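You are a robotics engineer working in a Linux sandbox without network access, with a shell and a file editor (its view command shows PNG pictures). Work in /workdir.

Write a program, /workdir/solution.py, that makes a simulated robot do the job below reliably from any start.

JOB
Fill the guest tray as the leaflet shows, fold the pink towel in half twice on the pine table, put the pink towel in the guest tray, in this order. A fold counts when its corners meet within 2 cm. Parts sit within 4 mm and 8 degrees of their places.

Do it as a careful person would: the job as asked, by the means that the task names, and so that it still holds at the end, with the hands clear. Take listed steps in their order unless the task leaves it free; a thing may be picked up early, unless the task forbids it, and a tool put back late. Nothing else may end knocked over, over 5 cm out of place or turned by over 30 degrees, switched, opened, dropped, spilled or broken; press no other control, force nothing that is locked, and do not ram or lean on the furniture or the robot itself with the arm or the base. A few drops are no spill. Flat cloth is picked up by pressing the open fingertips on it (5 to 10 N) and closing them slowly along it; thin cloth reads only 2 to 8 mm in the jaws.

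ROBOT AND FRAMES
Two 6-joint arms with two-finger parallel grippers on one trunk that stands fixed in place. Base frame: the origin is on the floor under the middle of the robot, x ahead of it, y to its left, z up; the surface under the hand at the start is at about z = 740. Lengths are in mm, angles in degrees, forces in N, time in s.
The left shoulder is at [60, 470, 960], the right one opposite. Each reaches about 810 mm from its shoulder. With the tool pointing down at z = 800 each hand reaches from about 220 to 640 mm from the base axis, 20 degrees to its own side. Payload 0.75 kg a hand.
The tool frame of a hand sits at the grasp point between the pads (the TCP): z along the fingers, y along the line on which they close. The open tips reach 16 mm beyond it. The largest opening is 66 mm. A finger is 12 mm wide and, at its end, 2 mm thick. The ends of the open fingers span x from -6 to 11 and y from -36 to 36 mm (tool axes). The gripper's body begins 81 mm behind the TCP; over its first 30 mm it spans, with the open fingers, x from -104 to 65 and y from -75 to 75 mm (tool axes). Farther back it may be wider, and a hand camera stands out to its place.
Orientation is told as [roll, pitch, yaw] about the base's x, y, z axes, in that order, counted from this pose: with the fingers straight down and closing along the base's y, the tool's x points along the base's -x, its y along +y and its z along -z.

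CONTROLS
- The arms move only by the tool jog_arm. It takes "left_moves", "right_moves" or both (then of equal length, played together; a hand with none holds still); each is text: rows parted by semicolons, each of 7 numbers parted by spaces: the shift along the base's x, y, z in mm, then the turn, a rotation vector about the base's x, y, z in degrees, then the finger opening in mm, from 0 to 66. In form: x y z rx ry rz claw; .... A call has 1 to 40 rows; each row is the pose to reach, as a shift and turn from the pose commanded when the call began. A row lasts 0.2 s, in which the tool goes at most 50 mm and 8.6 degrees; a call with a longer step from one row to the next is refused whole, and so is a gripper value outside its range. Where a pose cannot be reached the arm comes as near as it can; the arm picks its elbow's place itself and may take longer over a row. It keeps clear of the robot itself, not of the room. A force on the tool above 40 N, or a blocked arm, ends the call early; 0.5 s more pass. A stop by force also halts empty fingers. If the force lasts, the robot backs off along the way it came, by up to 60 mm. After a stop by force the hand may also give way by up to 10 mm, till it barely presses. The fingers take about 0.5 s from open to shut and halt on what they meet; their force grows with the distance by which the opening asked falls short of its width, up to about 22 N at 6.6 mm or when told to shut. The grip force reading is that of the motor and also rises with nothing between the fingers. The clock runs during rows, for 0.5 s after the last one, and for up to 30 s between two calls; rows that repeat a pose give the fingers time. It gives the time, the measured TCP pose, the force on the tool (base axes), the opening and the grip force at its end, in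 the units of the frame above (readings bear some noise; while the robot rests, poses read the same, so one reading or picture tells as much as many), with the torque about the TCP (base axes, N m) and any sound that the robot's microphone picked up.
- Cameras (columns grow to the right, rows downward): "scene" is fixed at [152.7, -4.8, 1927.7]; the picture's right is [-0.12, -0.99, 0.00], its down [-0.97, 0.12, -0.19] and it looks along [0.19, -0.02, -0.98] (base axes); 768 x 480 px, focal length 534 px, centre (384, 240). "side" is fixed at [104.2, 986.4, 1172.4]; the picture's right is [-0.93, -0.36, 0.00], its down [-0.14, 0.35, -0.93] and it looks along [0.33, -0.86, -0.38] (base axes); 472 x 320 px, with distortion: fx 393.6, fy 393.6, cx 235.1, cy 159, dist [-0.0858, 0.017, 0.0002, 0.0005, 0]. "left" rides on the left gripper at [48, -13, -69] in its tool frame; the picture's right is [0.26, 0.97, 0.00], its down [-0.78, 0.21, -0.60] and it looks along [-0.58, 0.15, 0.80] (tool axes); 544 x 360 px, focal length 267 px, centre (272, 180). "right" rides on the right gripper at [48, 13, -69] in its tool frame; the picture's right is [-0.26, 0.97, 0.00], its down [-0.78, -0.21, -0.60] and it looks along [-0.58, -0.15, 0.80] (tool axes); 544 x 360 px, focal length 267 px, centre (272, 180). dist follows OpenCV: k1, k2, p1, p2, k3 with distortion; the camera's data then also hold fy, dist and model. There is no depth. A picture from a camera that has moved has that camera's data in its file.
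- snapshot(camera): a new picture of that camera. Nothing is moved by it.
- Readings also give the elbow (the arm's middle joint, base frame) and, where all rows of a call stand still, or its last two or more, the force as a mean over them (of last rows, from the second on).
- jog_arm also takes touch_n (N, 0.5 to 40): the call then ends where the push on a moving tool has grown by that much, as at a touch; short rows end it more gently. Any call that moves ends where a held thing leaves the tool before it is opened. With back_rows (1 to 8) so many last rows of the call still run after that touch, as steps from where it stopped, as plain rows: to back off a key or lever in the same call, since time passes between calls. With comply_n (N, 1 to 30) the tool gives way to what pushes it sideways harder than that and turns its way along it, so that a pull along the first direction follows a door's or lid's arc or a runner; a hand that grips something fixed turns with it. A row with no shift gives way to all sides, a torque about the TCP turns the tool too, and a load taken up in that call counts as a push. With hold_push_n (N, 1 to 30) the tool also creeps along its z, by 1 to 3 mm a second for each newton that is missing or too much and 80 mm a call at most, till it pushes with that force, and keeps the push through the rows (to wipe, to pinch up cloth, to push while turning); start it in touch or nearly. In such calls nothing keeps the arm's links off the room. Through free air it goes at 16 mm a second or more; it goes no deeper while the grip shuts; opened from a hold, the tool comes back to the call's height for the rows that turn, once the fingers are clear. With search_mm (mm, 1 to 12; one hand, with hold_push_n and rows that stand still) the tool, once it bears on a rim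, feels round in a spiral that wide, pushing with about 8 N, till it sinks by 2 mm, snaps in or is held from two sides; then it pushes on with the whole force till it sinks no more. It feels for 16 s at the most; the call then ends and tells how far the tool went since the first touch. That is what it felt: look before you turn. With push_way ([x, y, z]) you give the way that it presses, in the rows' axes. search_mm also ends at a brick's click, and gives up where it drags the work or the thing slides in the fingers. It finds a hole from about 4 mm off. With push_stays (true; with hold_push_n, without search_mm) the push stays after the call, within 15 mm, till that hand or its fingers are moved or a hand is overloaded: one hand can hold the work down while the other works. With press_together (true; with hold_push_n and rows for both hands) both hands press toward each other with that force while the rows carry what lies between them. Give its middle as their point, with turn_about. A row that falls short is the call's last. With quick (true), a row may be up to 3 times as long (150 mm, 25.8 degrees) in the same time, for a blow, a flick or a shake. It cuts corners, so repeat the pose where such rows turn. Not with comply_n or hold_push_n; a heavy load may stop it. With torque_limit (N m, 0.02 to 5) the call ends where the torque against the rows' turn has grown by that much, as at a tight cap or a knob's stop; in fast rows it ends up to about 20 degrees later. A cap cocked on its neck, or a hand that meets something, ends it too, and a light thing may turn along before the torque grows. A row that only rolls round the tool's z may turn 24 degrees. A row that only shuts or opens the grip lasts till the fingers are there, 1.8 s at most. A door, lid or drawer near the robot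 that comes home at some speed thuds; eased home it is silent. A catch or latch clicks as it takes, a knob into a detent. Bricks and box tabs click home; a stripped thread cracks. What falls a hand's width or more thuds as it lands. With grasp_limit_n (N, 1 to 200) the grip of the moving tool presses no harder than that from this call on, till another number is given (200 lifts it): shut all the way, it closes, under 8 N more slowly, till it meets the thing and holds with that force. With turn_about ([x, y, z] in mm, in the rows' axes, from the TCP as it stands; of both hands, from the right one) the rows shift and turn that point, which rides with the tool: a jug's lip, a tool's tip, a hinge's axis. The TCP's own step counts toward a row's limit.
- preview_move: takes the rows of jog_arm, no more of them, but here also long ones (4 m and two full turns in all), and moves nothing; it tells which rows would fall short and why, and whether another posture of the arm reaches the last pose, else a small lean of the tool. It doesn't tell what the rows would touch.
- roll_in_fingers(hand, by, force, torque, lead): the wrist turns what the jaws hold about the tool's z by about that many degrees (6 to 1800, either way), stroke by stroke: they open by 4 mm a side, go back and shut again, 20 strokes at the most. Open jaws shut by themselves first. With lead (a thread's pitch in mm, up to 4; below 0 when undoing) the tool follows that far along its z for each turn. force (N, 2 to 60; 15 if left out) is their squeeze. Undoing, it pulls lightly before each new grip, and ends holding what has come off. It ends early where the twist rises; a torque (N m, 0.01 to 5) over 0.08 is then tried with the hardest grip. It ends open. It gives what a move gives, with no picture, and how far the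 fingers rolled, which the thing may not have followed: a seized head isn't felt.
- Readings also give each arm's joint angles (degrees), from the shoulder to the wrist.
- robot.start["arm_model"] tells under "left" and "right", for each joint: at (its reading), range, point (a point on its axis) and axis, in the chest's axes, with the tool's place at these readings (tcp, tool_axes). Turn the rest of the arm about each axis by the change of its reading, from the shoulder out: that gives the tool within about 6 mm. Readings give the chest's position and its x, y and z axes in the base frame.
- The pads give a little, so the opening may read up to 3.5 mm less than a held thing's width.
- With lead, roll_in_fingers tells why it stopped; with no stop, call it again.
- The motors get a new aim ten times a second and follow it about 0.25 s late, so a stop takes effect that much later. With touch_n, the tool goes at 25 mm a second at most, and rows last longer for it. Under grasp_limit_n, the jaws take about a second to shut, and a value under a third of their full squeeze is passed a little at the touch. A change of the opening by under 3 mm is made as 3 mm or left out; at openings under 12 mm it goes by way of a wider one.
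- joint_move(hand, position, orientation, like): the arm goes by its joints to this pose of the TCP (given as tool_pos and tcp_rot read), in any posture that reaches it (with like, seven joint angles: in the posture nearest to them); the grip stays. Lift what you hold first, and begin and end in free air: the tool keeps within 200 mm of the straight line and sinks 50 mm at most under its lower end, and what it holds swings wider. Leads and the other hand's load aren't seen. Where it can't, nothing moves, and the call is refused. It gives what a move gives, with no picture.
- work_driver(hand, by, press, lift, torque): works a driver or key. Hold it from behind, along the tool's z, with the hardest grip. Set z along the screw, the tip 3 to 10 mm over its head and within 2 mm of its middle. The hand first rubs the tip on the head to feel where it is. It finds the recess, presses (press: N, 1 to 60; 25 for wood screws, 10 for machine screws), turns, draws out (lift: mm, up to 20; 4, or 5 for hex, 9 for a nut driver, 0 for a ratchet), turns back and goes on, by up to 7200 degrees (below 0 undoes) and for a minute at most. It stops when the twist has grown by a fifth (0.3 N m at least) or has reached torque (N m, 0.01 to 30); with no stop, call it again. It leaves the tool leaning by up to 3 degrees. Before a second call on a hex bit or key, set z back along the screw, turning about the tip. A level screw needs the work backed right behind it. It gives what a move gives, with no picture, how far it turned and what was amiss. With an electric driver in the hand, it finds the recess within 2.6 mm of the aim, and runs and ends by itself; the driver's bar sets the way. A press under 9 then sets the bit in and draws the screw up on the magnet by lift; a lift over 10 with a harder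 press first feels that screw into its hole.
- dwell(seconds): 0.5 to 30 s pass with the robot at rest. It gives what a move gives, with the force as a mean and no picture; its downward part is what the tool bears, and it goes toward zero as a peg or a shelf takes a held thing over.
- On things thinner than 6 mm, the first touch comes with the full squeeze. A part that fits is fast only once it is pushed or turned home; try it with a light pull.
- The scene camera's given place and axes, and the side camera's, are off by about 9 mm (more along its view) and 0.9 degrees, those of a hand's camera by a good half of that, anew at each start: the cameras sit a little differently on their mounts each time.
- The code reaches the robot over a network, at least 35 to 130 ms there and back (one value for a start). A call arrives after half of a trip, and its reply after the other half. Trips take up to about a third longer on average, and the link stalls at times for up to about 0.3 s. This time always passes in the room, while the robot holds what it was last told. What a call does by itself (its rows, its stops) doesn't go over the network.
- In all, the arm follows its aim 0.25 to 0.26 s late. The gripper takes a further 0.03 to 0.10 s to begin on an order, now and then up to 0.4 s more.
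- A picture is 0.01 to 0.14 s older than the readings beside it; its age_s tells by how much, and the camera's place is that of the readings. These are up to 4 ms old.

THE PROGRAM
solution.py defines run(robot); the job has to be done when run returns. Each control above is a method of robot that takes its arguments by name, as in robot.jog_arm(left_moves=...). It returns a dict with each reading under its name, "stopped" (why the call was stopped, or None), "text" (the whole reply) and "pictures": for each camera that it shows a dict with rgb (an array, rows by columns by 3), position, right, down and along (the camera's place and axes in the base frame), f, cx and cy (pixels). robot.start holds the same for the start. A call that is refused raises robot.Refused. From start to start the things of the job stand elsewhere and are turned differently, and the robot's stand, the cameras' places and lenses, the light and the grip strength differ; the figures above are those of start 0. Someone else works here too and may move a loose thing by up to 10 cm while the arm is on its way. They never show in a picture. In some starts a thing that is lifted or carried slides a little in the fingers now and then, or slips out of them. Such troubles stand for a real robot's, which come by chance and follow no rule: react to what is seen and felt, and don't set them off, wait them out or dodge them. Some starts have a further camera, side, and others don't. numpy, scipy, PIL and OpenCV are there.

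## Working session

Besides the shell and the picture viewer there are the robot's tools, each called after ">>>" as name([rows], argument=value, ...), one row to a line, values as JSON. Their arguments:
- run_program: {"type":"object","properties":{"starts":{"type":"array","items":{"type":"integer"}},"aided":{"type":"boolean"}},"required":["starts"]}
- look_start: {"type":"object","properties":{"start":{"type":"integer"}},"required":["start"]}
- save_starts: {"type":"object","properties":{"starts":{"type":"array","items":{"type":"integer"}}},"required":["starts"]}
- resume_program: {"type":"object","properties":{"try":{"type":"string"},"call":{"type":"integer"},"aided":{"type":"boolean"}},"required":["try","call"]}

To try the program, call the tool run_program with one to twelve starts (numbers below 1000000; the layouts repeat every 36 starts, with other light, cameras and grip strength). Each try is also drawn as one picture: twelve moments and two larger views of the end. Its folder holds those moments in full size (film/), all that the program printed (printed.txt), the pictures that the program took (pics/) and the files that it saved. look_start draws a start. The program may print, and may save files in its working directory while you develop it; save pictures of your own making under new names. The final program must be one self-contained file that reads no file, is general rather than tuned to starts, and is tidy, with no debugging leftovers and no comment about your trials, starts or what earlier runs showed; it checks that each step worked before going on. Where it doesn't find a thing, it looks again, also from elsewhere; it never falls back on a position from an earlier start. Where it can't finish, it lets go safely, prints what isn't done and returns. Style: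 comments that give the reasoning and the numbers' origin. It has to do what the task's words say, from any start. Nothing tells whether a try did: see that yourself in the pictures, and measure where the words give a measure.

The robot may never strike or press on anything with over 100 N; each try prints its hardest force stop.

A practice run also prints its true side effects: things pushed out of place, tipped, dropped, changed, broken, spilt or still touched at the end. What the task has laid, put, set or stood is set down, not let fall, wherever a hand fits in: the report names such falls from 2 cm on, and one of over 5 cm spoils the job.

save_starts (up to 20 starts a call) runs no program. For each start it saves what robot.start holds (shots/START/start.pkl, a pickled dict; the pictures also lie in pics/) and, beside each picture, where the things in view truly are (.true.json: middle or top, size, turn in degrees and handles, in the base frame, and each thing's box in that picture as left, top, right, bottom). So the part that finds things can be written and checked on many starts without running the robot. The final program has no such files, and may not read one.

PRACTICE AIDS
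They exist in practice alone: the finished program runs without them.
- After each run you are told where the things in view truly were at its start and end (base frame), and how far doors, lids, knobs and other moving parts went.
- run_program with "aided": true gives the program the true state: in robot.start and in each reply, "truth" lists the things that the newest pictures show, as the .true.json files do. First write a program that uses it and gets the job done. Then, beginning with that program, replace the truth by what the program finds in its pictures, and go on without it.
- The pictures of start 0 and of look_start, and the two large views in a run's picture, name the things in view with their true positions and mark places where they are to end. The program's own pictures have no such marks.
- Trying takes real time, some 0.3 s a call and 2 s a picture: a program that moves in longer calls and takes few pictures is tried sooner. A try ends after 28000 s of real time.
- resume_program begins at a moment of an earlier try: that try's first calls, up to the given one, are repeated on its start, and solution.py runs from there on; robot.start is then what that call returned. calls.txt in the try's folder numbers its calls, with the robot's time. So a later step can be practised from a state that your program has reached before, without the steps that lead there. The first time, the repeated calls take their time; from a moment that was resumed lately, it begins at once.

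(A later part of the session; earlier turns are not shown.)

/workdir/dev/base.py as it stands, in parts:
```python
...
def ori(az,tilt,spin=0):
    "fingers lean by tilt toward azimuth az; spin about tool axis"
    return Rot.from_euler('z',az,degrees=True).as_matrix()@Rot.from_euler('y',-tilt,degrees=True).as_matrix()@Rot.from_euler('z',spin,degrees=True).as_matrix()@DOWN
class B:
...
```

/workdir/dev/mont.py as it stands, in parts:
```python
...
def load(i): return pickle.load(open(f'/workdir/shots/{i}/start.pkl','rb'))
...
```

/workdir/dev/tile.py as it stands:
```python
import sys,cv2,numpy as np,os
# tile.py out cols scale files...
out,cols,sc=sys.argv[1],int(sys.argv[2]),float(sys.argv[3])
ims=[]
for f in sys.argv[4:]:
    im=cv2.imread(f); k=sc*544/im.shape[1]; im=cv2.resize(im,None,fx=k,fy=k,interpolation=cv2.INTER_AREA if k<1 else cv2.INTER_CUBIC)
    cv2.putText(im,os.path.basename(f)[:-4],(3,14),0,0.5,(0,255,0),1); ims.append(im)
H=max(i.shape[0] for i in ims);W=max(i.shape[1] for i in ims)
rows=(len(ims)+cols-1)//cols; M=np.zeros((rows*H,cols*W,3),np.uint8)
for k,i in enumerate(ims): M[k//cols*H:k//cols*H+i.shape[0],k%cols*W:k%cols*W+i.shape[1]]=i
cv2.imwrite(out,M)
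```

>>> run_program(starts=[0,4,7], aided=true)

```text
start 0: the program ran to its end; ended at 83 s after 95 calls; force stops 0; side effects: none; picture: runs/004_start0/film.png
truly, at the start (base frame, mm): soap dish middle [553.0, 412.0, 750.0], turned -57.0 degrees; guest soap middle [324.0, 491.0, 752.0], turned -140.0 degrees; tumbler middle [402.0, 358.0, 784.0], turned -111.0 degrees; guest lotion middle [524.0, 261.0, 780.0], turned 113.0 degrees; guest shampoo middle [289.0, 252.0, 780.0], turned 27.0 degrees; pink towel middle [425.0, 7.0, 761.0], its own corners [[326.0, -53.0, 743.0], [418.0, -70.0, 750.0], [562.0, -88.0, 743.0], [343.0, -20.0, 802.0]], 28% lying open; pine table top [565.0, -50.0, 740.0], turned -90.0 degrees; guest tray top [395.0, -288.0, 745.0], turned -90.0 degrees; guest tray middle [395.0, -335.0, 752.0], turned -90.0 degrees
truly, at the end (base frame, mm): soap dish middle [553.0, 412.0, 750.0], turned -57.0 degrees; guest soap middle [324.0, 491.0, 752.0], turned -140.0 degrees; tumbler middle [402.0, 358.0, 784.0], turned -111.0 degrees; guest lotion middle [524.0, 261.0, 780.0], turned 113.0 degrees; guest shampoo middle [289.0, 252.0, 780.0], turned 27.0 degrees; pink towel middle [425.0, 7.0, 761.0], its own corners [[326.0, -53.0, 743.0], [418.0, -70.0, 750.0], [562.0, -88.0, 743.0], [343.0, -20.0, 802.0]], 28% lying open; pine table top [565.0, -50.0, 740.0], turned -90.0 degrees; guest tray top [395.0, -288.0, 745.0], turned -90.0 degrees; guest tray middle [395.0, -335.0, 752.0], turned -90.0 degrees
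] err [ 4.2  0.6 10.5] [-0.  -1.2 -0.1] F [1.6, -0.6, 2.3] w 65.9 0.1 None [] 0.9s
right t 53.6 to [ 344. -386.  917.] err [-4.5 -2.8 -2.7] [-0.2  0.3  0.5] F [-4.4, -1.2, -0.3] w 65.9 0.1 None [] 1.3s
right t 55.3 to [ 291. -525.  985.] err [ 2.1  4.2 -7.2] [ 0.3  0.5 -0.3] F [-0.2, 0.3, -3.3] w 65.9 0.0 None [] 2.0s
right t 58.3 to [ 250 -600 1050] err [1.4 1.  6.1] [-0.8  0.6  1. ] F [-2.7, 2.5, -3.4] w 65.9 0.0 None [] 2.9s
left t 62.1 to [411. -37. 888.] err [-2.6  7.4 -6.8] [ 0.3  1.1 -0.4] F [-6.1, 5.6, 1.5] w 65.9 0.1 None [] 4.1s
left t 63.9 to [264.  38. 961.] err [ 4.1 -4.8 -6.7] [ 1.1 -0.  -0.3] F [4.1, -6.8, -0.8] w 65.9 0.1 None [] 1.9s
left t 65.3 to [290.  -3. 926.] err [-4.1  2.7  8.7] [-0.5 -1.3  0.6] F [-3.9, 5.1, -0.2] w 65.9 0.1 None [] 1.9s
left t 66.5 to [243. -44. 949.] err [ 2.1  0.6 -1. ] [-0.3  0.9  0.3] F [-1.9, 7.7, 0.1] w 65.9 0.0 None [] 1.5s
left t 67.3 to [243. -44. 974.] err [  2.5  -0.7 -15.9] [ 1.8 -0.2 -0.2] F [-0.8, 2.3, -3.3] w 65.9 0.0 None [] 1.0s
left t 68.1 to [243. -44. 949.] err [ 0.3 -3.9  6. ] [-0.2 -0.1  0.2] F [2.1, -6.4, -0.7] w 65.9 0.1 None [] 0.6s
left t 69.6 to [391.  -9. 981.] err [-4.   2.9  8.7] [-1.3  0.4  1.1] F [-8.2, 6.5, -2.1] w 65.9 0.1 None [] 1.6s
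left t 70.7 to [374. -48. 962.] err [1.8 1.1 4.6] [ 0.   0.6 -0.6] F [-1.9, 3.8, 1.2] w 65.9 0.1 None [] 0.9s
left t 71.9 to [295. -46. 982.] err [  2.2  -3.7 -19.8] [ 1.9  0.  -0. ] F [5.5, -8.9, -0.3] w 65.9 0.0 None [] 1.1s
left t 73.2 to [ 236.  -59. 1036.] err [ 0.1 -0.  -5.8] [ 0.7 -0.5  0.5] F [0.0, -0.6, -4.4] w 65.9 0.0 None [] 1.2s
left t 74.0 to [ 236.  -59. 1061.] err [-2.4 -1.2  1. ] [ 0.3 -0.2 -0.1] F [-1.2, 0.8, -4.4] w 65.9 0.1 None [] 1.0s
left t 74.7 to [ 236.  -59. 1036.] err [-1.  -1.3  5.9] [-0.  -0.3 -0.1] F [2.6, -9.9, 1.9] w 65.9 0.1 None [] 1.1s
left t 76.2 to [ 270.  -98. 1006.] err [-1.9  3.7 14.5] [-2.1  1.3 -0.4] F [-4.3, 11.2, -4.6] w 65.9 0.0 None [] 2.1s
left t 77.6 to [ 321. -126.  908.] err [ 0.4 -1.4  5.2] [-0.3  0.2 -0.4] F [0.6, -2.8, 2.9] w 65.9 0.0 None [] 2.1s
left t 79.6 to [ 410.   71. 1060.] err [  4.2  -2.4 -24.1] [1.7 1.3 0.1] F [-1.0, -0.2, -4.5] w 65.9 0.1 None [] 3.1s
left t 81.6 to [299. -99. 940.] err [-2.8  7.2 17.7] [-0.5 -1.5 -0.7] F [-3.0, 8.9, 0.6] w 65.9 0.2 None [] 1.8s
left t 82.4 to [299. -99. 965.] err [-1.8 -1.4  0.8] [-0.4 -0.5 -0.4] F [-4.4, 9.0, -1.6] w 65.9 0.0 None [] 0.5s
left t 83.2 to [299. -99. 940.] err [ 0.7 -2.6  6.3] [-0.3 -0.1 -0.1] F [0.6, -1.5, 2.4] w 65.9 0.1 None [] 0.9s

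start 4: the program ran to its end; ended at 87 s after 95 calls; force stops 0; side effects: none; picture: runs/004_start4/film.png
truly, at the start (base frame, mm): soap dish middle [551.0, 453.0, 750.0], turned 176.0 degrees; guest soap middle [316.0, 325.0, 752.0], turned 105.0 degrees; tumbler middle [638.0, 233.0, 784.0], turned 129.0 degrees; guest lotion middle [389.0, 279.0, 780.0], turned -3.0 degrees; guest shampoo middle [430.0, 379.0, 780.0], turned -54.0 degrees; pink towel middle [373.0, 56.0, 760.0], its own corners [[255.0, 74.0, 743.0], [342.0, -9.0, 743.0], [492.0, -76.0, 743.0], [277.0, 60.0, 775.0]], 29% lying open; pine table top [565.0, 0.0, 740.0], turned -90.0 degrees; guest tray top [395.0, -238.0, 745.0], turned -90.0 degrees; guest tray middle [395.0, -285.0, 752.0], turned -90.0 degrees
truly, at the end (base frame, mm): soap dish middle [551.0, 453.0, 750.0], turned 176.0 degrees; guest soap middle [316.0, 325.0, 752.0], turned 105.0 degrees; tumbler middle [638.0, 233.0, 784.0], turned 129.0 degrees; guest lotion middle [389.0, 279.0, 780.0], turned -3.0 degrees; guest shampoo middle [430.0, 379.0, 780.0], turned -54.0 degrees; pink towel middle [373.0, 56.0, 760.0], its own corners [[255.0, 74.0, 743.0], [342.0, -9.0, 743.0], [492.0, -76.0, 743.0], [277.0, 60.0, 775.0]], 29% lying open; pine table top [565.0, 0.0, 740.0], turned -90.0 degrees; guest tray top [395.0, -238.0, 745.0], turned -90.0 degrees; guest tray middle [395.0, -285.0, 752.0], turned -90.0 degrees
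 1.7 7.2] [ 0.7 -0.3 -0.2] F [0.1, 1.2, 2.5] w 66.0 0.0 None [] 1.0s
right t 55.9 to [ 379. -307. 1048.] err [ 0.1  1.  -2.8] [ 0.4  0.7 -0.4] F [-6.2, -2.7, -3.3] w 66.0 0.1 None [] 3.2s
right t 57.5 to [ 280. -356.  985.] err [ 3.2 -0.8 -0.7] [-0.9  0.9  0.7] F [4.4, 2.4, 0.6] w 66.0 0.0 None [] 1.3s
right t 59.5 to [ 250 -600 1050] err [-2.9  1.6  1.6] [-0.3 -1.6  0.2] F [-2.4, 2.2, -1.8] w 66.0 0.0 None [] 2.9s
left t 62.5 to [271.  51. 961.] err [-2.6  6.8 -4. ] [0.3 0.1 0.2] F [-2.6, 5.6, 0.3] w 66.0 0.1 None [] 2.8s
left t 64.1 to [246. -95. 935.] err [ 1.5 -1.9 -2.2] [-0.1 -0.3 -0.7] F [-1.9, 9.0, -0.8] w 66.0 0.1 None [] 1.4s
left t 65.3 to [266. -96. 950.] err [-2.7 -2.6  0.8] [-0.   0.3  0. ] F [-3.2, 9.5, -3.2] w 66.0 0.1 None [] 1.4s
left t 66.4 to [267. -53. 997.] err [  3.5  -7.6 -16.6] [ 1.4 -0.2 -0.3] F [3.1, -10.5, 2.2] w 66.0 0.0 None [] 1.2s
left t 67.5 to [ 267.  -53. 1022.] err [-1.   2.8 -6.3] [0.9 0.8 0.4] F [-0.2, -0.1, -4.0] w 66.0 0.0 None [] 0.8s
left t 68.3 to [267. -53. 997.] err [ 0.8 -1.2  7.7] [-0.8 -0.2 -0. ] F [3.4, -10.3, 1.9] w 66.0 0.0 None [] 0.7s
left t 69.9 to [ 379.   55. 1005.] err [-1.2  6.7 16.8] [-1.4  0.1  1. ] F [-6.6, 5.7, -3.1] w 66.0 0.0 None [] 2.2s
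left t 71.4 to [431. -40. 913.] err [ 0.5  0.9 -4.1] [0.3 0.5 0.3] F [-8.3, 8.3, -0.4] w 66.0 0.0 None [] 1.5s
left t 73.7 to [ 216.  -29. 1093.] err [  4.3  -9.1 -16.2] [ 1.9 -0.1 -1.3] F [0.0, 1.4, -3.7] w 66.0 0.1 None [] 2.6s
left t 75.7 to [ 245. -149.  943.] err [-2.   9.3 18.1] [ 0.8 -1.8  1.4] F [-2.9, 11.1, -2.0] w 66.0 0.1 None [] 2.0s
left t 76.6 to [ 245. -149.  968.] err [-3.5 -2.7 -0.2] [-0.7 -0.3  0.3] F [-3.3, 12.8, -1.9] w 66.0 0.0 None [] 0.8s
left t 77.5 to [ 245. -149.  943.] err [ 1.4 -2.2  4.9] [-0.5  0.  -0.2] F [-1.6, 4.8, 0.6] w 66.0 0.2 None [] 1.3s
left t 79.6 to [386.  17. 924.] err [-3.2  1.  -2.5] [0.6 0.9 0.1] F [-6.6, 5.6, 0.2] w 66.0 0.0 None [] 2.2s
left t 81.5 to [ 344. -120.  909.] err [ 4.3  1.1 -3.2] [-0.2  0.7 -0.9] F [-5.1, 11.0, -1.3] w 66.0 0.1 None [] 1.7s
left t 83.1 to [ 363.  -38. 1045.] err [  1.1  -4.2 -20. ] [1.9 0.6 0.2] F [-1.4, 2.6, -2.9] w 66.0 0.2 None [] 2.5s
left t 84.8 to [ 289. -119.  969.] err [-0.4  5.3 20.7] [-0.3 -2.   0.2] F [-5.4, 14.0, -5.1] w 66.0 0.0 None [] 2.4s
left t 85.7 to [ 289. -119.  994.] err [-2.3 -2.5  0.6] [ 0.1 -0.5  0. ] F [-5.4, 12.4, -3.3] w 66.0 0.1 None [] 0.7s
left t 86.5 to [ 289. -119.  969.] err [  0.3  -0.4 -24.4] [1.8 1.  0. ] F [6.2, -16.6, 1.4] w 66.0 0.1 None [] 0.7s

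start 7: the program ran to its end; ended at 86 s after 95 calls; force stops 0; side effects: none; picture: runs/004_start7/film.png
truly, at the start (base frame, mm): soap dish middle [499.0, 442.0, 750.0], turned 77.0 degrees; guest soap middle [341.0, 387.0, 752.0], turned 7.0 degrees; tumbler middle [638.0, 513.0, 784.0], turned 89.0 degrees; guest lotion middle [339.0, 515.0, 780.0], turned -90.0 degrees; guest shampoo middle [276.0, 421.0, 780.0], turned 64.0 degrees; pink towel middle [404.0, 92.0, 759.0], its own corners [[292.0, 125.0, 743.0], [365.0, 35.0, 743.0], [524.0, -40.0, 743.0], [308.0, 100.0, 789.0]], 28% lying open; pine table top [565.0, 50.0, 740.0], turned -90.0 degrees; guest tray top [395.0, -188.0, 745.0], turned -90.0 degrees; guest tray middle [395.0, -235.0, 752.0], turned -90.0 degrees; leaflet middle [696.0, -243.0, 873.0], turned -90.0 degrees
truly, at the end (base frame, mm): soap dish middle [499.0, 442.0, 750.0], turned 77.0 degrees; guest soap middle [341.0, 387.0, 752.0], turned 7.0 degrees; tumbler middle [638.0, 513.0, 784.0], turned 89.0 degrees; guest lotion middle [339.0, 515.0, 780.0], turned -90.0 degrees; guest shampoo middle [276.0, 421.0, 780.0], turned 64.0 degrees; pink towel middle [404.0, 92.0, 759.0], its own corners [[292.0, 125.0, 743.0], [365.0, 35.0, 743.0], [524.0, -40.0, 743.0], [308.0, 100.0, 789.0]], 28% lying open; pine table top [565.0, 50.0, 740.0], turned -90.0 degrees; guest tray top [395.0, -188.0, 745.0], turned -90.0 degrees; guest tray middle [395.0, -235.0, 752.0], turned -90.0 degrees
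 err [ 1.9 -0.5  9.5] [ 0.2 -1.2  0.1] F [0.9, 0.3, 2.4] w 66.1 0.0 None [] 1.0s
right t 56.0 to [ 343. -263. 1071.] err [ 0.6 -2.3 -5.3] [-0.7 -0.3  0.2] F [-4.6, -4.1, -2.9] w 66.1 0.0 None [] 2.4s
right t 57.8 to [ 314. -264.  897.] err [-1.5  1.8 -3.5] [-0.4  1.3 -0.3] F [4.3, 2.9, -1.1] w 66.1 0.1 None [] 2.2s
right t 60.4 to [ 250 -600 1050] err [0.2 4.4 2.8] [-0.7 -1.4  0.5] F [-3.2, 1.8, -3.1] w 66.1 0.1 None [] 3.2s
left t 64.2 to [ 455.   64. 1046.] err [ 1.8  3.9 -6.2] [0.4 1.5 0.6] F [-9.7, 8.0, -4.9] w 66.1 0.0 None [] 4.5s
left t 66.2 to [ 365.   64. 1058.] err [  4.7  -3.9 -13.1] [ 1.3  0.  -0.7] F [8.3, -6.6, 3.2] w 66.1 0.1 None [] 1.7s
left t 68.0 to [ 364.   55. 1138.] err [-4.1  2.  16. ] [-1.5  0.3 -0.4] F [-6.4, 10.0, -9.8] w 66.1 0.1 None [] 1.3s
left t 69.2 to [ 312.   71. 1081.] err [  3.3  -3.7 -10.6] [ 1.6  0.3 -0.5] F [5.3, -6.8, 3.0] w 66.1 0.1 None [] 1.1s
left t 70.0 to [ 312.   71. 1106.] err [-1.6  0.9 -7. ] [0.1 0.1 0.2] F [-0.2, 0.5, -3.3] w 66.1 0.0 None [] 0.6s
left t 70.8 to [ 312.   71. 1081.] err [-0.3 -0.7  7.8] [-0.3 -0.2  0.2] F [4.2, -7.0, 2.9] w 66.1 0.1 None [] 0.8s
left t 71.8 to [ 363.  102. 1079.] err [-5.4  3.9 10.2] [-0.8 -1.2 -0.1] F [-6.4, 5.6, -5.0] w 66.1 0.1 None [] 0.9s
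left t 73.2 to [392. 140. 942.] err [ 2.1 -0.9  6.5] [-0.3 -0.   0.2] F [1.7, -0.1, 3.7] w 66.1 0.0 None [] 1.6s
left t 75.0 to [244. -36. 971.] err [ 1.3  4.9 -7.9] [0.3 0.1 0.1] F [-2.3, 7.2, -1.4] w 66.1 0.1 None [] 1.7s
left t 77.0 to [ 370.  154. 1063.] err [ -1.   -5.8 -14.5] [0.7 2.1 0. ] F [-0.4, -0.5, -4.3] w 66.1 0.0 None [] 1.6s
left t 77.8 to [ 370.  154. 1088.] err [ 1.  -1.5 -0.9] [ 0.   0.1 -0.3] F [-0.3, -0.5, -4.2] w 66.1 0.1 None [] 0.7s
left t 78.6 to [ 370.  154. 1063.] err [1.6 0.3 8.1] [-0.1 -0.3 -0.2] F [6.6, -5.4, 2.2] w 66.1 0.1 None [] 0.6s
left t 79.8 to [ 409.   90. 1027.] err [-3.1  7.2  6.7] [-0.5 -1.6  0.8] F [-5.7, 5.0, -2.9] w 66.1 0.0 None [] 1.7s
left t 81.6 to [342. -86. 955.] err [ 2.8  0.5 -4.6] [ 0.2  0.7 -0.4] F [-6.5, 11.8, -1.9] w 66.1 0.1 None [] 2.0s
left t 83.2 to [359.  88. 941.] err [ 0.4 -6.8 -7.3] [1.3 0.5 0.2] F [6.4, -5.2, -1.6] w 66.1 0.0 None [] 1.9s
left t 84.2 to [349.  49. 928.] err [-0.2  2.8 -0.8] [-0.3  0.4  0. ] F [4.8, -5.6, -1.1] w 66.1 0.0 None [] 1.2s
left t 85.0 to [349.  49. 953.] err [-1.9  2.5 -6.6] [0.3 0.1 0.3] F [-0.9, 1.2, -4.8] w 66.1 0.1 None [] 0.6s
left t 85.8 to [349.  49. 928.] err [ 1.4 -2.8 22.1] [-1.4 -1.5  0. ] F [2.8, -2.0, 2.2] w 66.1 0.0 None [] 0.6s
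```

```bash
cd /workdir; ls runs
```

```text
003_start0
004_start0
004_start4
004_start7
```

```bash
cd /workdir
python3 - <<'E'
import pickle,cv2,numpy as np
out=[]
for h in('left','right'):
    ims=np.array([pickle.load(open(f'shots/{i}/start.pkl','rb'))['pictures'][h]['rgb'][:,:,::-1] for i in range(36)])
    a=np.clip((ims[0]/255.)**0.5*300,0,255).astype(np.uint8)
    dark=(ims.max(3)<60).mean(0)
    out.append(np.vstack([cv2.resize(a,None,fx=1.7,fy=1.7,interpolation=cv2.INTER_CUBIC),cv2.resize(cv2.cvtColor((dark*255).astype(np.uint8),8),None,fx=1.7,fy=1.7)]))
cv2.imwrite('view/a.png',np.hstack(out))
E
```

```text
(no output)
```

View /workdir/view/a.png

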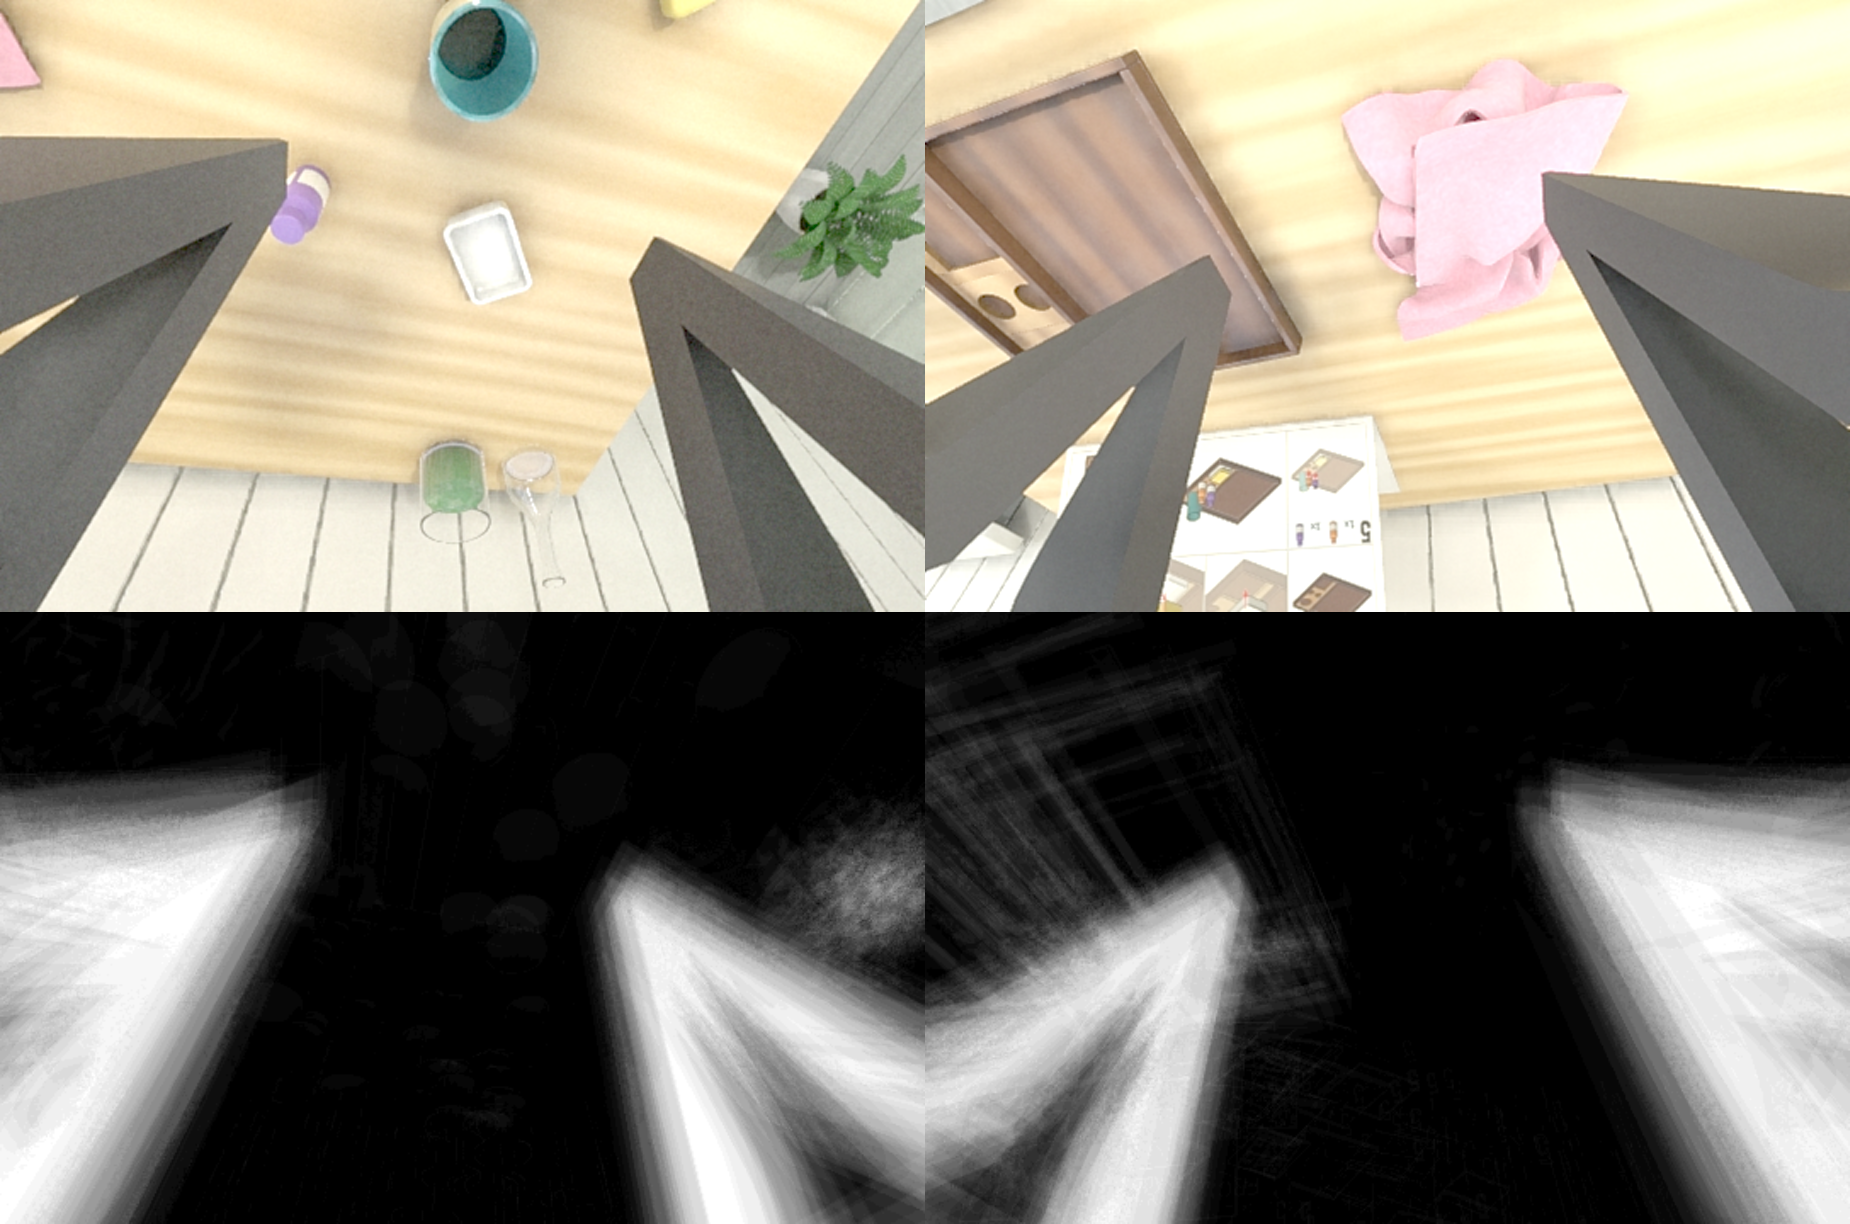

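```bash
cd /workdir; ls runs/004_start0/pics/*right.png | wc -l; python3 dev/tile.py view/a.png 5 0.7 $(ls runs/004_start0/pics/*right.png | sed -n 2,16p) $(ls runs/004_start0/pics/*left.png | sed -n 2,6p)
```

```text
28
```

View /workdir/view/a.png

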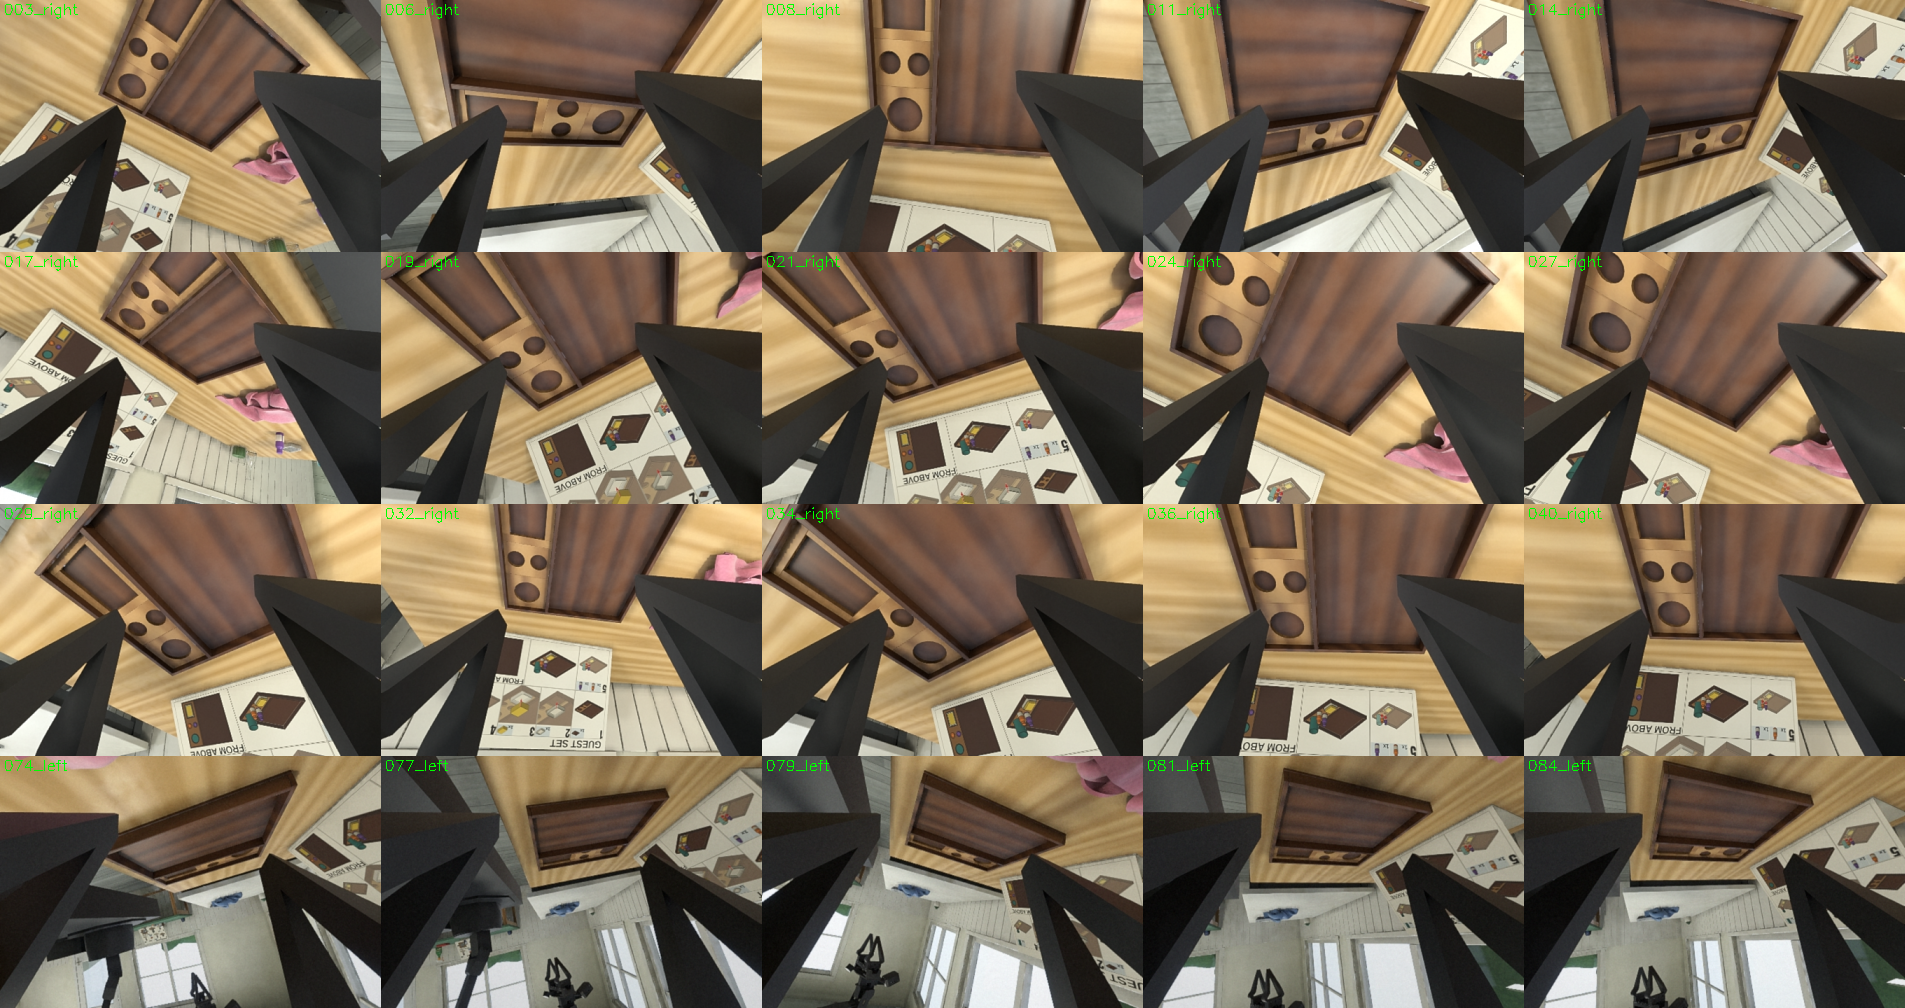

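```bash
cd /workdir; cat > dev/vis.py <<'E'
class Cam:
    def __init__(s,pic):
        s.P=np.array(pic['position'],float); R=np.array([pic['right'],pic['down'],pic['along']],float).T
        u,_,v=np.linalg.svd(R); s.R=u@v; s.f=pic['f']; s.c=np.array([pic['cx'],pic['cy']])-0.5; s.rgb=pic['rgb']
    def moved(s,d):
        import copy; c=copy.copy(s); c.R=Rot.from_rotvec(d[:3],degrees=True).as_matrix()@s.R; c.P=s.P+d[3:6]; return c
    def px(s,X):
        Y=(np.asarray(X,float)-s.P)@s.R; return Y[...,:2]/np.maximum(Y[...,2:],1e-3)*s.f+s.c
    def ray(s,uv):
        uv=(np.asarray(uv,float)-s.c)/s.f; return np.concatenate([uv,np.ones(uv.shape[:-1]+(1,))],-1)@s.R.T
    def hit(s,uv,z):
        r=s.ray(uv); return s.P+r*((z-s.P[2])/r[...,2:])
    def ortho(s,x0,x1,y0,y1,z,k=1,img=None):
        "picture-up = +x, picture-left=+y"
        xs=np.arange(x1,x0,-1/k); ys=np.arange(y1,y0,-1/k); X=np.stack([*np.meshgrid(xs,ys,indexing='ij'),np.full((len(xs),len(ys)),z)],-1)
        uv=s.px(X).astype(np.float32); return cv2.remap(s.rgb if img is None else img,uv[...,0],uv[...,1],cv2.INTER_CUBIC)
E
python3 - <<'E'
exec(open('/workdir/dev/base.py').read());exec(open('/workdir/dev/vis.py').read())
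o=[]
for i,c in((0,(395,-335)),(7,(395,-235))):
    L=pickle.load(open(f'/workdir/runs/004_start{i}/log.pkl','rb'))
    cam=Cam([l for l in L if l['cam']=='scene'][0]['reply']['pictures']['scene'])
    o.append(cam.ortho(c[0]-170,c[0]+170,c[1]-170,c[1]+170,755,2)[:,:,::-1])
L=pickle.load(open(f'/workdir/runs/003_start0/log.pkl','rb'))
im=L[5]['reply']['pictures']['right']['rgb'][:300,120:450,::-1]
o.append(cv2.resize(im,(748,680),interpolation=cv2.INTER_CUBIC))
cv2.imwrite('/workdir/view/a.png',np.clip((np.hstack(o)/255.)**0.7*255,0,255).astype(np.uint8))
E
```

```text
(no output)
```

View /workdir/view/a.png

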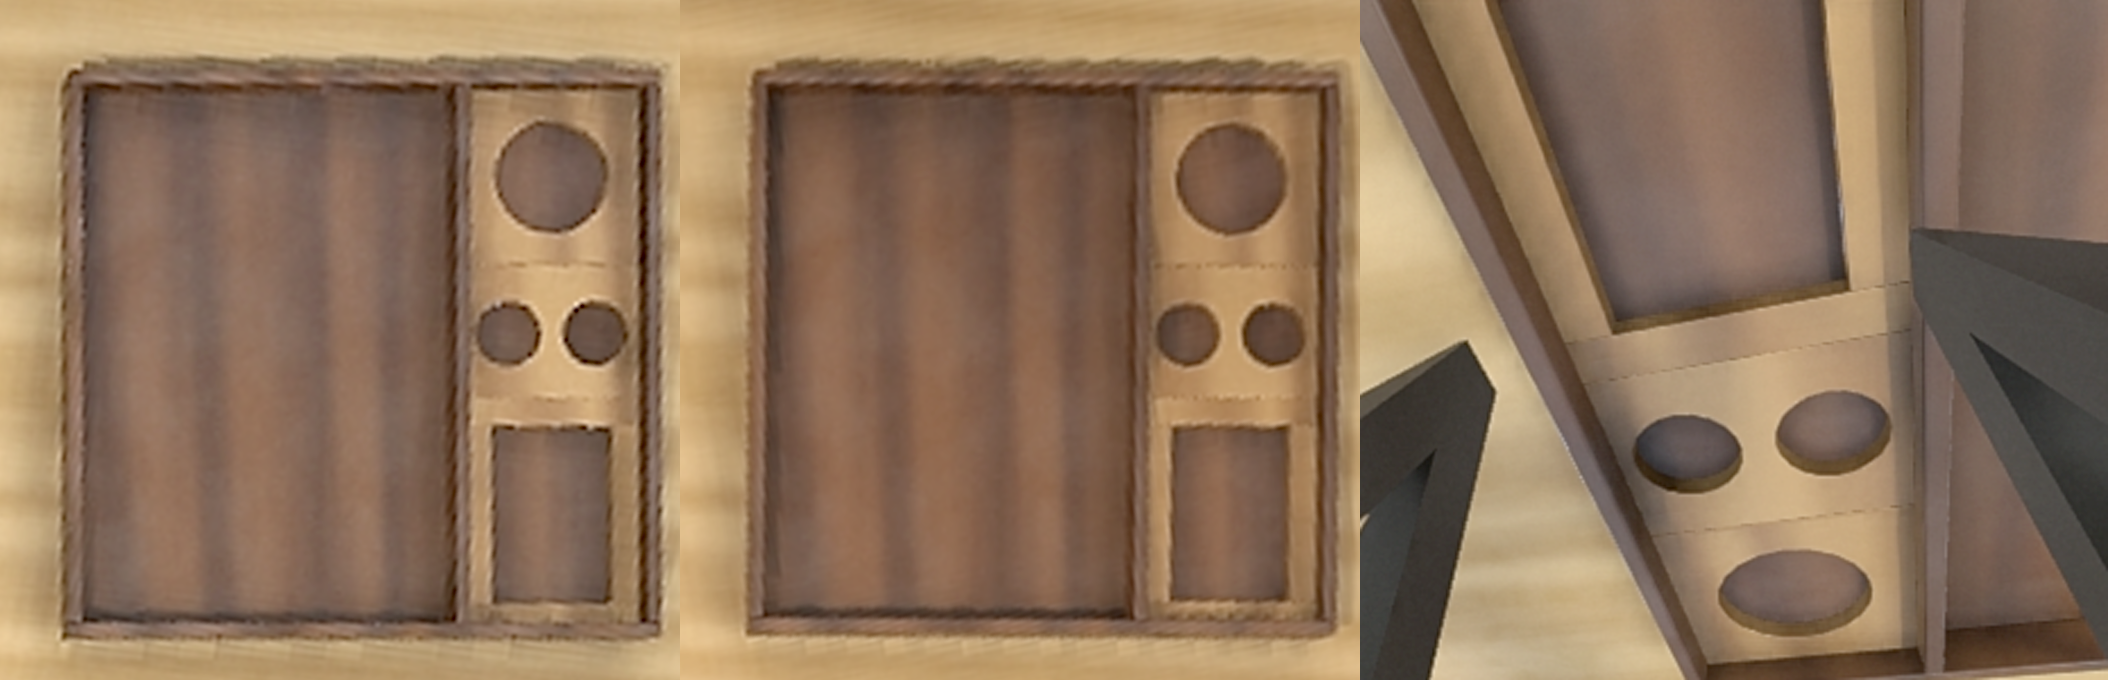

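```bash
cd /workdir; cat >> dev/vis.py <<'E'
from scipy import ndimage as ndi
from scipy.optimize import least_squares
def line(a,b,n,step=6,trim=3):
    a,b=np.array(a,float),np.array(b,float); L=np.linalg.norm(b-a); t=np.linspace(trim,L-trim,max(2,int(L/step)))[:,None]/L
    X=a+(b-a)*t; return X,np.tile((b-a)/L,(len(X),1)),np.tile(np.array(n,float),(len(X),1))
def ring(c,r,k):
    a=np.arange(k)*2*np.pi/k; n=np.stack([np.cos(a),np.sin(a),0*a],1); return np.array(c)+r*n,np.stack([-n[:,1],n[:,0],0*a],1),n
TP=dict(zi=11,bx=88,by=-95.5,br=28,sx=10,sy1=-73.5,sy2=-117.5,sr=16.3,rx0=-124.5,rx1=-36,ry0=-125,ry1=-66,ox=140,oy=146,oz=24)
def tray_edges(eye,m=TP,only=None):
    "eye in tray frame. points, tangents, dark->light normals"
    out=[]; ox,oy,oz=m['ox'],m['oy'],m['oz']
    for ax,sg in((0,1),(0,-1),(1,1),(1,-1)):
        h=(ox,oy); z=0 if eye[ax]*sg>h[ax] else oz
        a=np.array([0,0,z],float);a[ax]=sg*h[ax]; b=a.copy(); a[1-ax]=-h[1-ax]; b[1-ax]=h[1-ax]; n=np.zeros(3);n[ax]=sg
        X,T,N=line([*a],[*b],n,step=(ox if ax else oy)/20.5)
        out.append((X,T,N))
    z=m['zi']; ins=[ring([m['bx'],m['by'],z],m['br'],32),ring([m['sx'],m['sy1'],z],m['sr'],24),ring([m['sx'],m['sy2'],z],m['sr'],24)]
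    x0,x1,y0,y1=m['rx0'],m['rx1'],m['ry0'],m['ry1']
    for a,b,n,k in(((x0,y0),(x1,y0),(0,-1),14.5),((x0,y1),(x1,y1),(0,1),14.5),((x0,y0),(x0,y1),(-1,0),10.5),((x1,y0),(x1,y1),(1,0),10.5)):
        ins.append(line([*a,z],[*b,z],[*n,0],step=np.hypot(a[0]-b[0],a[1]-b[1])/k))
    X,T,N=[np.vstack(v) for v in zip(*out)]; Xi,Ti,Ni=[np.vstack(v) for v in zip(*ins)]
    top=Xi+(eye-Xi)*((oz-z)/(eye[2]-z)); ok=(abs(top[:,0])<131.5)&(top[:,1]>-137.5)&(top[:,1]<-53.5)
    return np.vstack([X,Xi]),np.vstack([T,Ti]),np.vstack([N,Ni]),np.r_[np.ones(len(X),bool),ok]
def normals(cam,X,T,N):
    u=cam.px(X); t=cam.px(X+T*.1)-u; n=np.stack([t[:,1],-t[:,0]],1); n/=np.linalg.norm(n,axis=1,keepdims=True)+1e-12
    return u,n*np.sign(((cam.px(X+N*.1)-u)*n).sum(1))[:,None]
def samp(img,uv): return ndi.map_coordinates(img,[uv[...,1],uv[...,0]],order=1,mode='nearest')
def lum(rgb): return cv2.GaussianBlur(rgb.astype(np.float32)@np.float32([.5,.5,0]),(0,0),.6)
def inside(cam,u,mask=None,m=3):
    H,W=cam.rgb.shape[:2]; ok=(u[...,0]>m)&(u[...,0]<W-1-m)&(u[...,1]>m)&(u[...,1]<H-1-m)
    if mask is not None: ok&=~mask[np.clip(u[...,1],0,H-1).astype(int),np.clip(u[...,0],0,W-1).astype(int)]
    return ok
def find_edges(L,u,n,reach):
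    s=np.arange(-reach-1,reach+1.01,.5); pr=samp(L,u[:,None]+s[:,None]*n[:,None])
    g=(pr[:,3:]-pr[:,:-3]); rel=g/(pr[:,3:]+pr[:,:-3]+20); s=(s[3:]+s[:-3])/2
    k=np.clip((g*np.exp(-.5*(s/reach)**2)).argmax(1),1,len(s)-2); i=np.arange(len(k))
    for _ in range(2): k=np.clip(k+(g[i,k+1]>g[i,k])-1*(g[i,k-1]>g[i,k]),1,len(s)-2)
    a,b,c=g[i,k-1],g[i,k],g[i,k+1]; off=s[k]+.5*np.clip((a-c)/(2*np.minimum(a-2*b+c,-1e-6)),-1,1)
    return u+off[:,None]*n,(rel[i,k]>.035)&(b>=a)&(b>=c)
def finger_mask(rgbs):
    m=np.max([r.max(2) for r in rgbs],0)<95; m=cv2.morphologyEx(m.astype(np.uint8),cv2.MORPH_OPEN,np.ones((3,3)))
    return cv2.dilate(m,np.ones((11,11)))>0
def coarse(cam,X,T,N,mask,span=9):
    L=np.log(lum(cam.rgb)+15); best=np.zeros(3)
    for sig,sp,st in((4,span,1.),(2,1.5,.5)):
        G=cv2.GaussianBlur(L,(0,0),sig); gy,gx=np.gradient(G); res=[]
        g=np.arange(-sp,sp+.01,st); rs=np.array([(a,b,c) for a in g for b in g for c in(g[::2] if sig==4 else g)])+best
        u,n=normals(cam,X,T,N); Y=(X-cam.P)@cam.R
        Z=np.einsum('nj,kji->kni',Y,Rot.from_rotvec(rs,degrees=True).as_matrix()); U=Z[...,:2]/np.maximum(Z[...,2:],1e-3)*cam.f+cam.c
        ok=inside(cam,U,mask); H,W=L.shape; i=np.clip(U[...,1]+.5,0,H-1).astype(int); j=np.clip(U[...,0]+.5,0,W-1).astype(int)
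        sc=(np.clip((gx[i,j]*n[:,0]+gy[i,j]*n[:,1])*sig,-.15,.15)*ok).sum(1); best=rs[sc.argmax()]
    return cam.moved(np.r_[cam.R@best,0,0,0])
def fit_tray(cam,c,mask,m=TP):
    X,T,N,v=tray_edges(cam.P-c,m); cam=coarse(cam,X[v]+c,T[v],N[v],mask); L=lum(cam.rgb)
    for reach in(8,6,4,3,2,2):
        eye=cam.P-c; X,T,N,v=tray_edges(eye,m); X=X+c; u,n=normals(cam,X,T,N); e,ok=find_edges(L,u,n,reach); ok&=v&inside(cam,u,mask)&((X-cam.P)@cam.R[:,2]>20)
        if ok.sum()<20: return None
        f=lambda d:np.r_[((cam.moved(d).px(X[ok])-e[ok])*n[ok]).sum(1),d[3:]/30]
        r=least_squares(f,np.zeros(6),loss='cauchy',f_scale=reach/5); cam=cam.moved(r.x)
    return dict(cam=cam,e=e,n=n,ok=ok,eye=eye,res=r.fun[:-3],J=r.jac)
E
cat > dev/t1.py <<'E'
exec(open('/workdir/dev/base.py').read());exec(open('/workdir/dev/vis.py').read())
D=[]
for i,c in((0,(395,-335,740)),(4,(395,-285,740)),(7,(395,-235,740))):
    L=pickle.load(open(f'/workdir/runs/004_start{i}/log.pkl','rb')); c=np.array(c,float)
    for h in('right','left'):
        ls=[l for l in L if l['cam']==h]; mask=finger_mask([l['reply']['pictures'][h]['rgb'] for l in ls])
        for l in ls:
            c0=Cam(l['reply']['pictures'][h]); r=fit_tray(c0,c,mask)
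            if r: r.update(c=c,c0=c0,h=h,i=i,last=l['last']); D.append(r)
            if r and i==0:
                cam=r['cam']; print(i,h,r['ok'].sum(),'%.2f'%np.median(abs(r['res'])),np.round(Rot.from_matrix(cam.R@c0.R.T).as_rotvec(degrees=True),1),np.round(cam.P-c0.P,1))
pickle.dump([{k:(v.__dict__ if isinstance(v,Cam) else v) for k,v in d.items()} for d in D],open('/workdir/view/D.pkl','wb'))
G=[d for d in D if d['h']=='right' and np.median(abs(d['res']))<.5 and d['ok'].sum()>90]; keys=[k for k in TP if k not in('ox',)]
def f(x):
    m=dict(TP); m.update(zip(keys,x)); out=[]
    for j,d in enumerate(G):
        X=tray_edges(d['eye'],m)[0]+d['c']; ok=d['ok']; out.append(((d['cam'].moved(x[len(keys)+6*j:][:6]).px(X[ok])-d['e'][ok])*d['n'][ok]).sum(1))
    return np.concatenate(out)
from scipy.sparse import lil_matrix
S=lil_matrix((sum(d['ok'].sum() for d in G),len(keys)+6*len(G))); S[:,:len(keys)]=1; a=0
for j,d in enumerate(G): S[a:a+d['ok'].sum(),len(keys)+6*j:len(keys)+6*j+6]=1; a+=d['ok'].sum()
r=least_squares(f,np.r_[[TP[k] for k in keys],np.zeros(6*len(G))],jac_sparsity=S,loss='cauchy',f_scale=.3,x_scale='jac',max_nfev=40)
print(len(G),dict(zip(keys,np.round(r.x[:len(keys)],2).tolist())),np.median(abs(r.fun)))
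E
time python3 dev/t1.py
```

```text
0 right 224 0.27 [-2.9 -2.  -0.4] [-5.   1.4  1.2]
0 right 176 0.28 [-1.6 -2.7  1.2] [-2.   5.9 -0.6]
0 right 150 0.29 [-1.3 -8.6  0.7] [-39.9  -6.   -0. ]
0 right 172 0.35 [-1.2 -2.1 -0.4] [ 8.3 22.6  1.4]
0 right 197 0.34 [-0.5 -3.8  0.8] [-1.3 10.6 -5.2]
0 right 227 0.21 [-1.8 -2.5 -1.2] [-0.  -0.  -7.7]
0 right 181 0.33 [-1.9 -1.3  0.7] [-2.   0.7 -2.1]
0 right 169 0.25 [-1.6 -2.4  0.9] [-1.6  5.  -0.8]
0 right 156 0.19 [-3.1 -2.6  0.3] [-4.4  9.6 -1.8]
0 right 150 0.15 [-3.2 -2.6  0.2] [-4.2  9.7 -1.4]
0 right 197 0.27 [-2.2 -2.8  0.6] [-1.5  7.1 -2.6]
0 right 207 0.18 [-2.4 -2.1 -1.1] [-1.1  3.3  2.4]
0 right 175 0.31 [-2.1 -2.5  0.8] [-1.3  6.6 -2.9]
0 right 166 0.32 [-2.2 -1.8  0.7] [-0.4  2.  -1.7]
0 right 173 0.31 [-2.2 -1.7  0.4] [ 0.5  2.  -0.7]
0 right 186 0.21 [ 0.  -4.3  0.9] [ 1.2 12.4 -7.5]
0 right 138 0.19 [-2.  -1.5  1.2] [-1.7  6.5 -1.2]
0 right 167 0.36 [-2.  -2.   1.1] [-1.3  2.7 -2.6]
0 right 196 0.36 [-2.8 -2.5  0.7] [-1.9  5.4 -4.7]
0 right 195 0.30 [-2.8 -2.5  0.6] [-1.6  5.6 -4.6]
0 right 173 0.24 [-2.6 -1.8  0.8] [-2.1  4.7 -1.2]
0 right 208 0.32 [-3.6 -2.7 -0.6] [-4.7  8.5 -0.4]
0 right 229 0.29 [-1.8 -3.4 -1. ] [ 0.8  1.8 -7.6]
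0 right 142 0.24 [-4.  -0.8  0.7] [-5.9  7.1  3.2]
0 right 127 0.21 [-2.1 -1.3  0.2] [-3.4  2.1 -7.6]
0 right 105 0.12 [-3.7 -2.2 -0.4] [-10.9  10.9  -0.3]
0 right 243 0.21 [-2.5  1.  -0.5] [-9.7  1.7 -8. ]
0 left 218 0.18 [ 3.  -0.7 -3.2] [ -8.4 -10.7  -1.2]
0 left 240 0.22 [ 2.5 -1.3 -3. ] [  3.8 -12.3  -5.4]
0 left 223 0.27 [ 2.6 -1.4 -3.1] [-7.5 -8.8  0.4]
0 left 250 0.24 [ 2.2 -2.  -2. ] [  7.9 -11.4  -5.3]
0 left 249 0.28 [ 2.3 -2.3 -2. ] [  8.  -11.8  -4.9]
0 left 243 0.25 [ 3.6 -1.  -1.8] [-2.4 -9.8  0.4]
0 left 231 0.21 [ 3.8 -2.  -1.3] [ -6.8 -12.7  -0.7]
0 left 209 0.38 [ 3.4 -2.7 -1.3] [ -8.2 -11.7  -5.5]
0 left 216 0.34 [ 3.4 -4.5  0.2] [-17.7 -15.6 -10. ]
0 left 226 0.39 [ 3.5 -4.5  0.2] [-17.5 -15.7  -8.2]
0 left 241 0.36 [ 3.5 -3.6  0.1] [-11.  -15.7  -4.5]
0 left 223 0.30 [ 3.3 -2.9 -0.7] [ -6.2 -14.8  -5.1]
0 left 245 0.34 [ 3.6 -1.8 -0.1] [-21.8 -11.8  -5. ]
0 left 188 0.43 [ 3.6 -3.1 -0.4] [-10.2 -21.1  -1.6]
0 left 190 0.41 [ 3.2 -3.1 -0.9] [ -6.  -16.   -3.6]
80 {'zi': 11.65, 'bx': 89.31, 'by': -96.0, 'br': 28.32, 'sx': 10.29, 'sy1': -74.04, 'sy2': -117.46, 'sr': 16.34, 'rx0': -123.7, 'rx1': -35.73, 'ry0': -125.37, 'ry1': -65.72, 'oy': 145.79, 'oz': 23.86} 0.21962046992801687
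real	1m6.249s
user	1m7.920s
sys	0m2.362s
```

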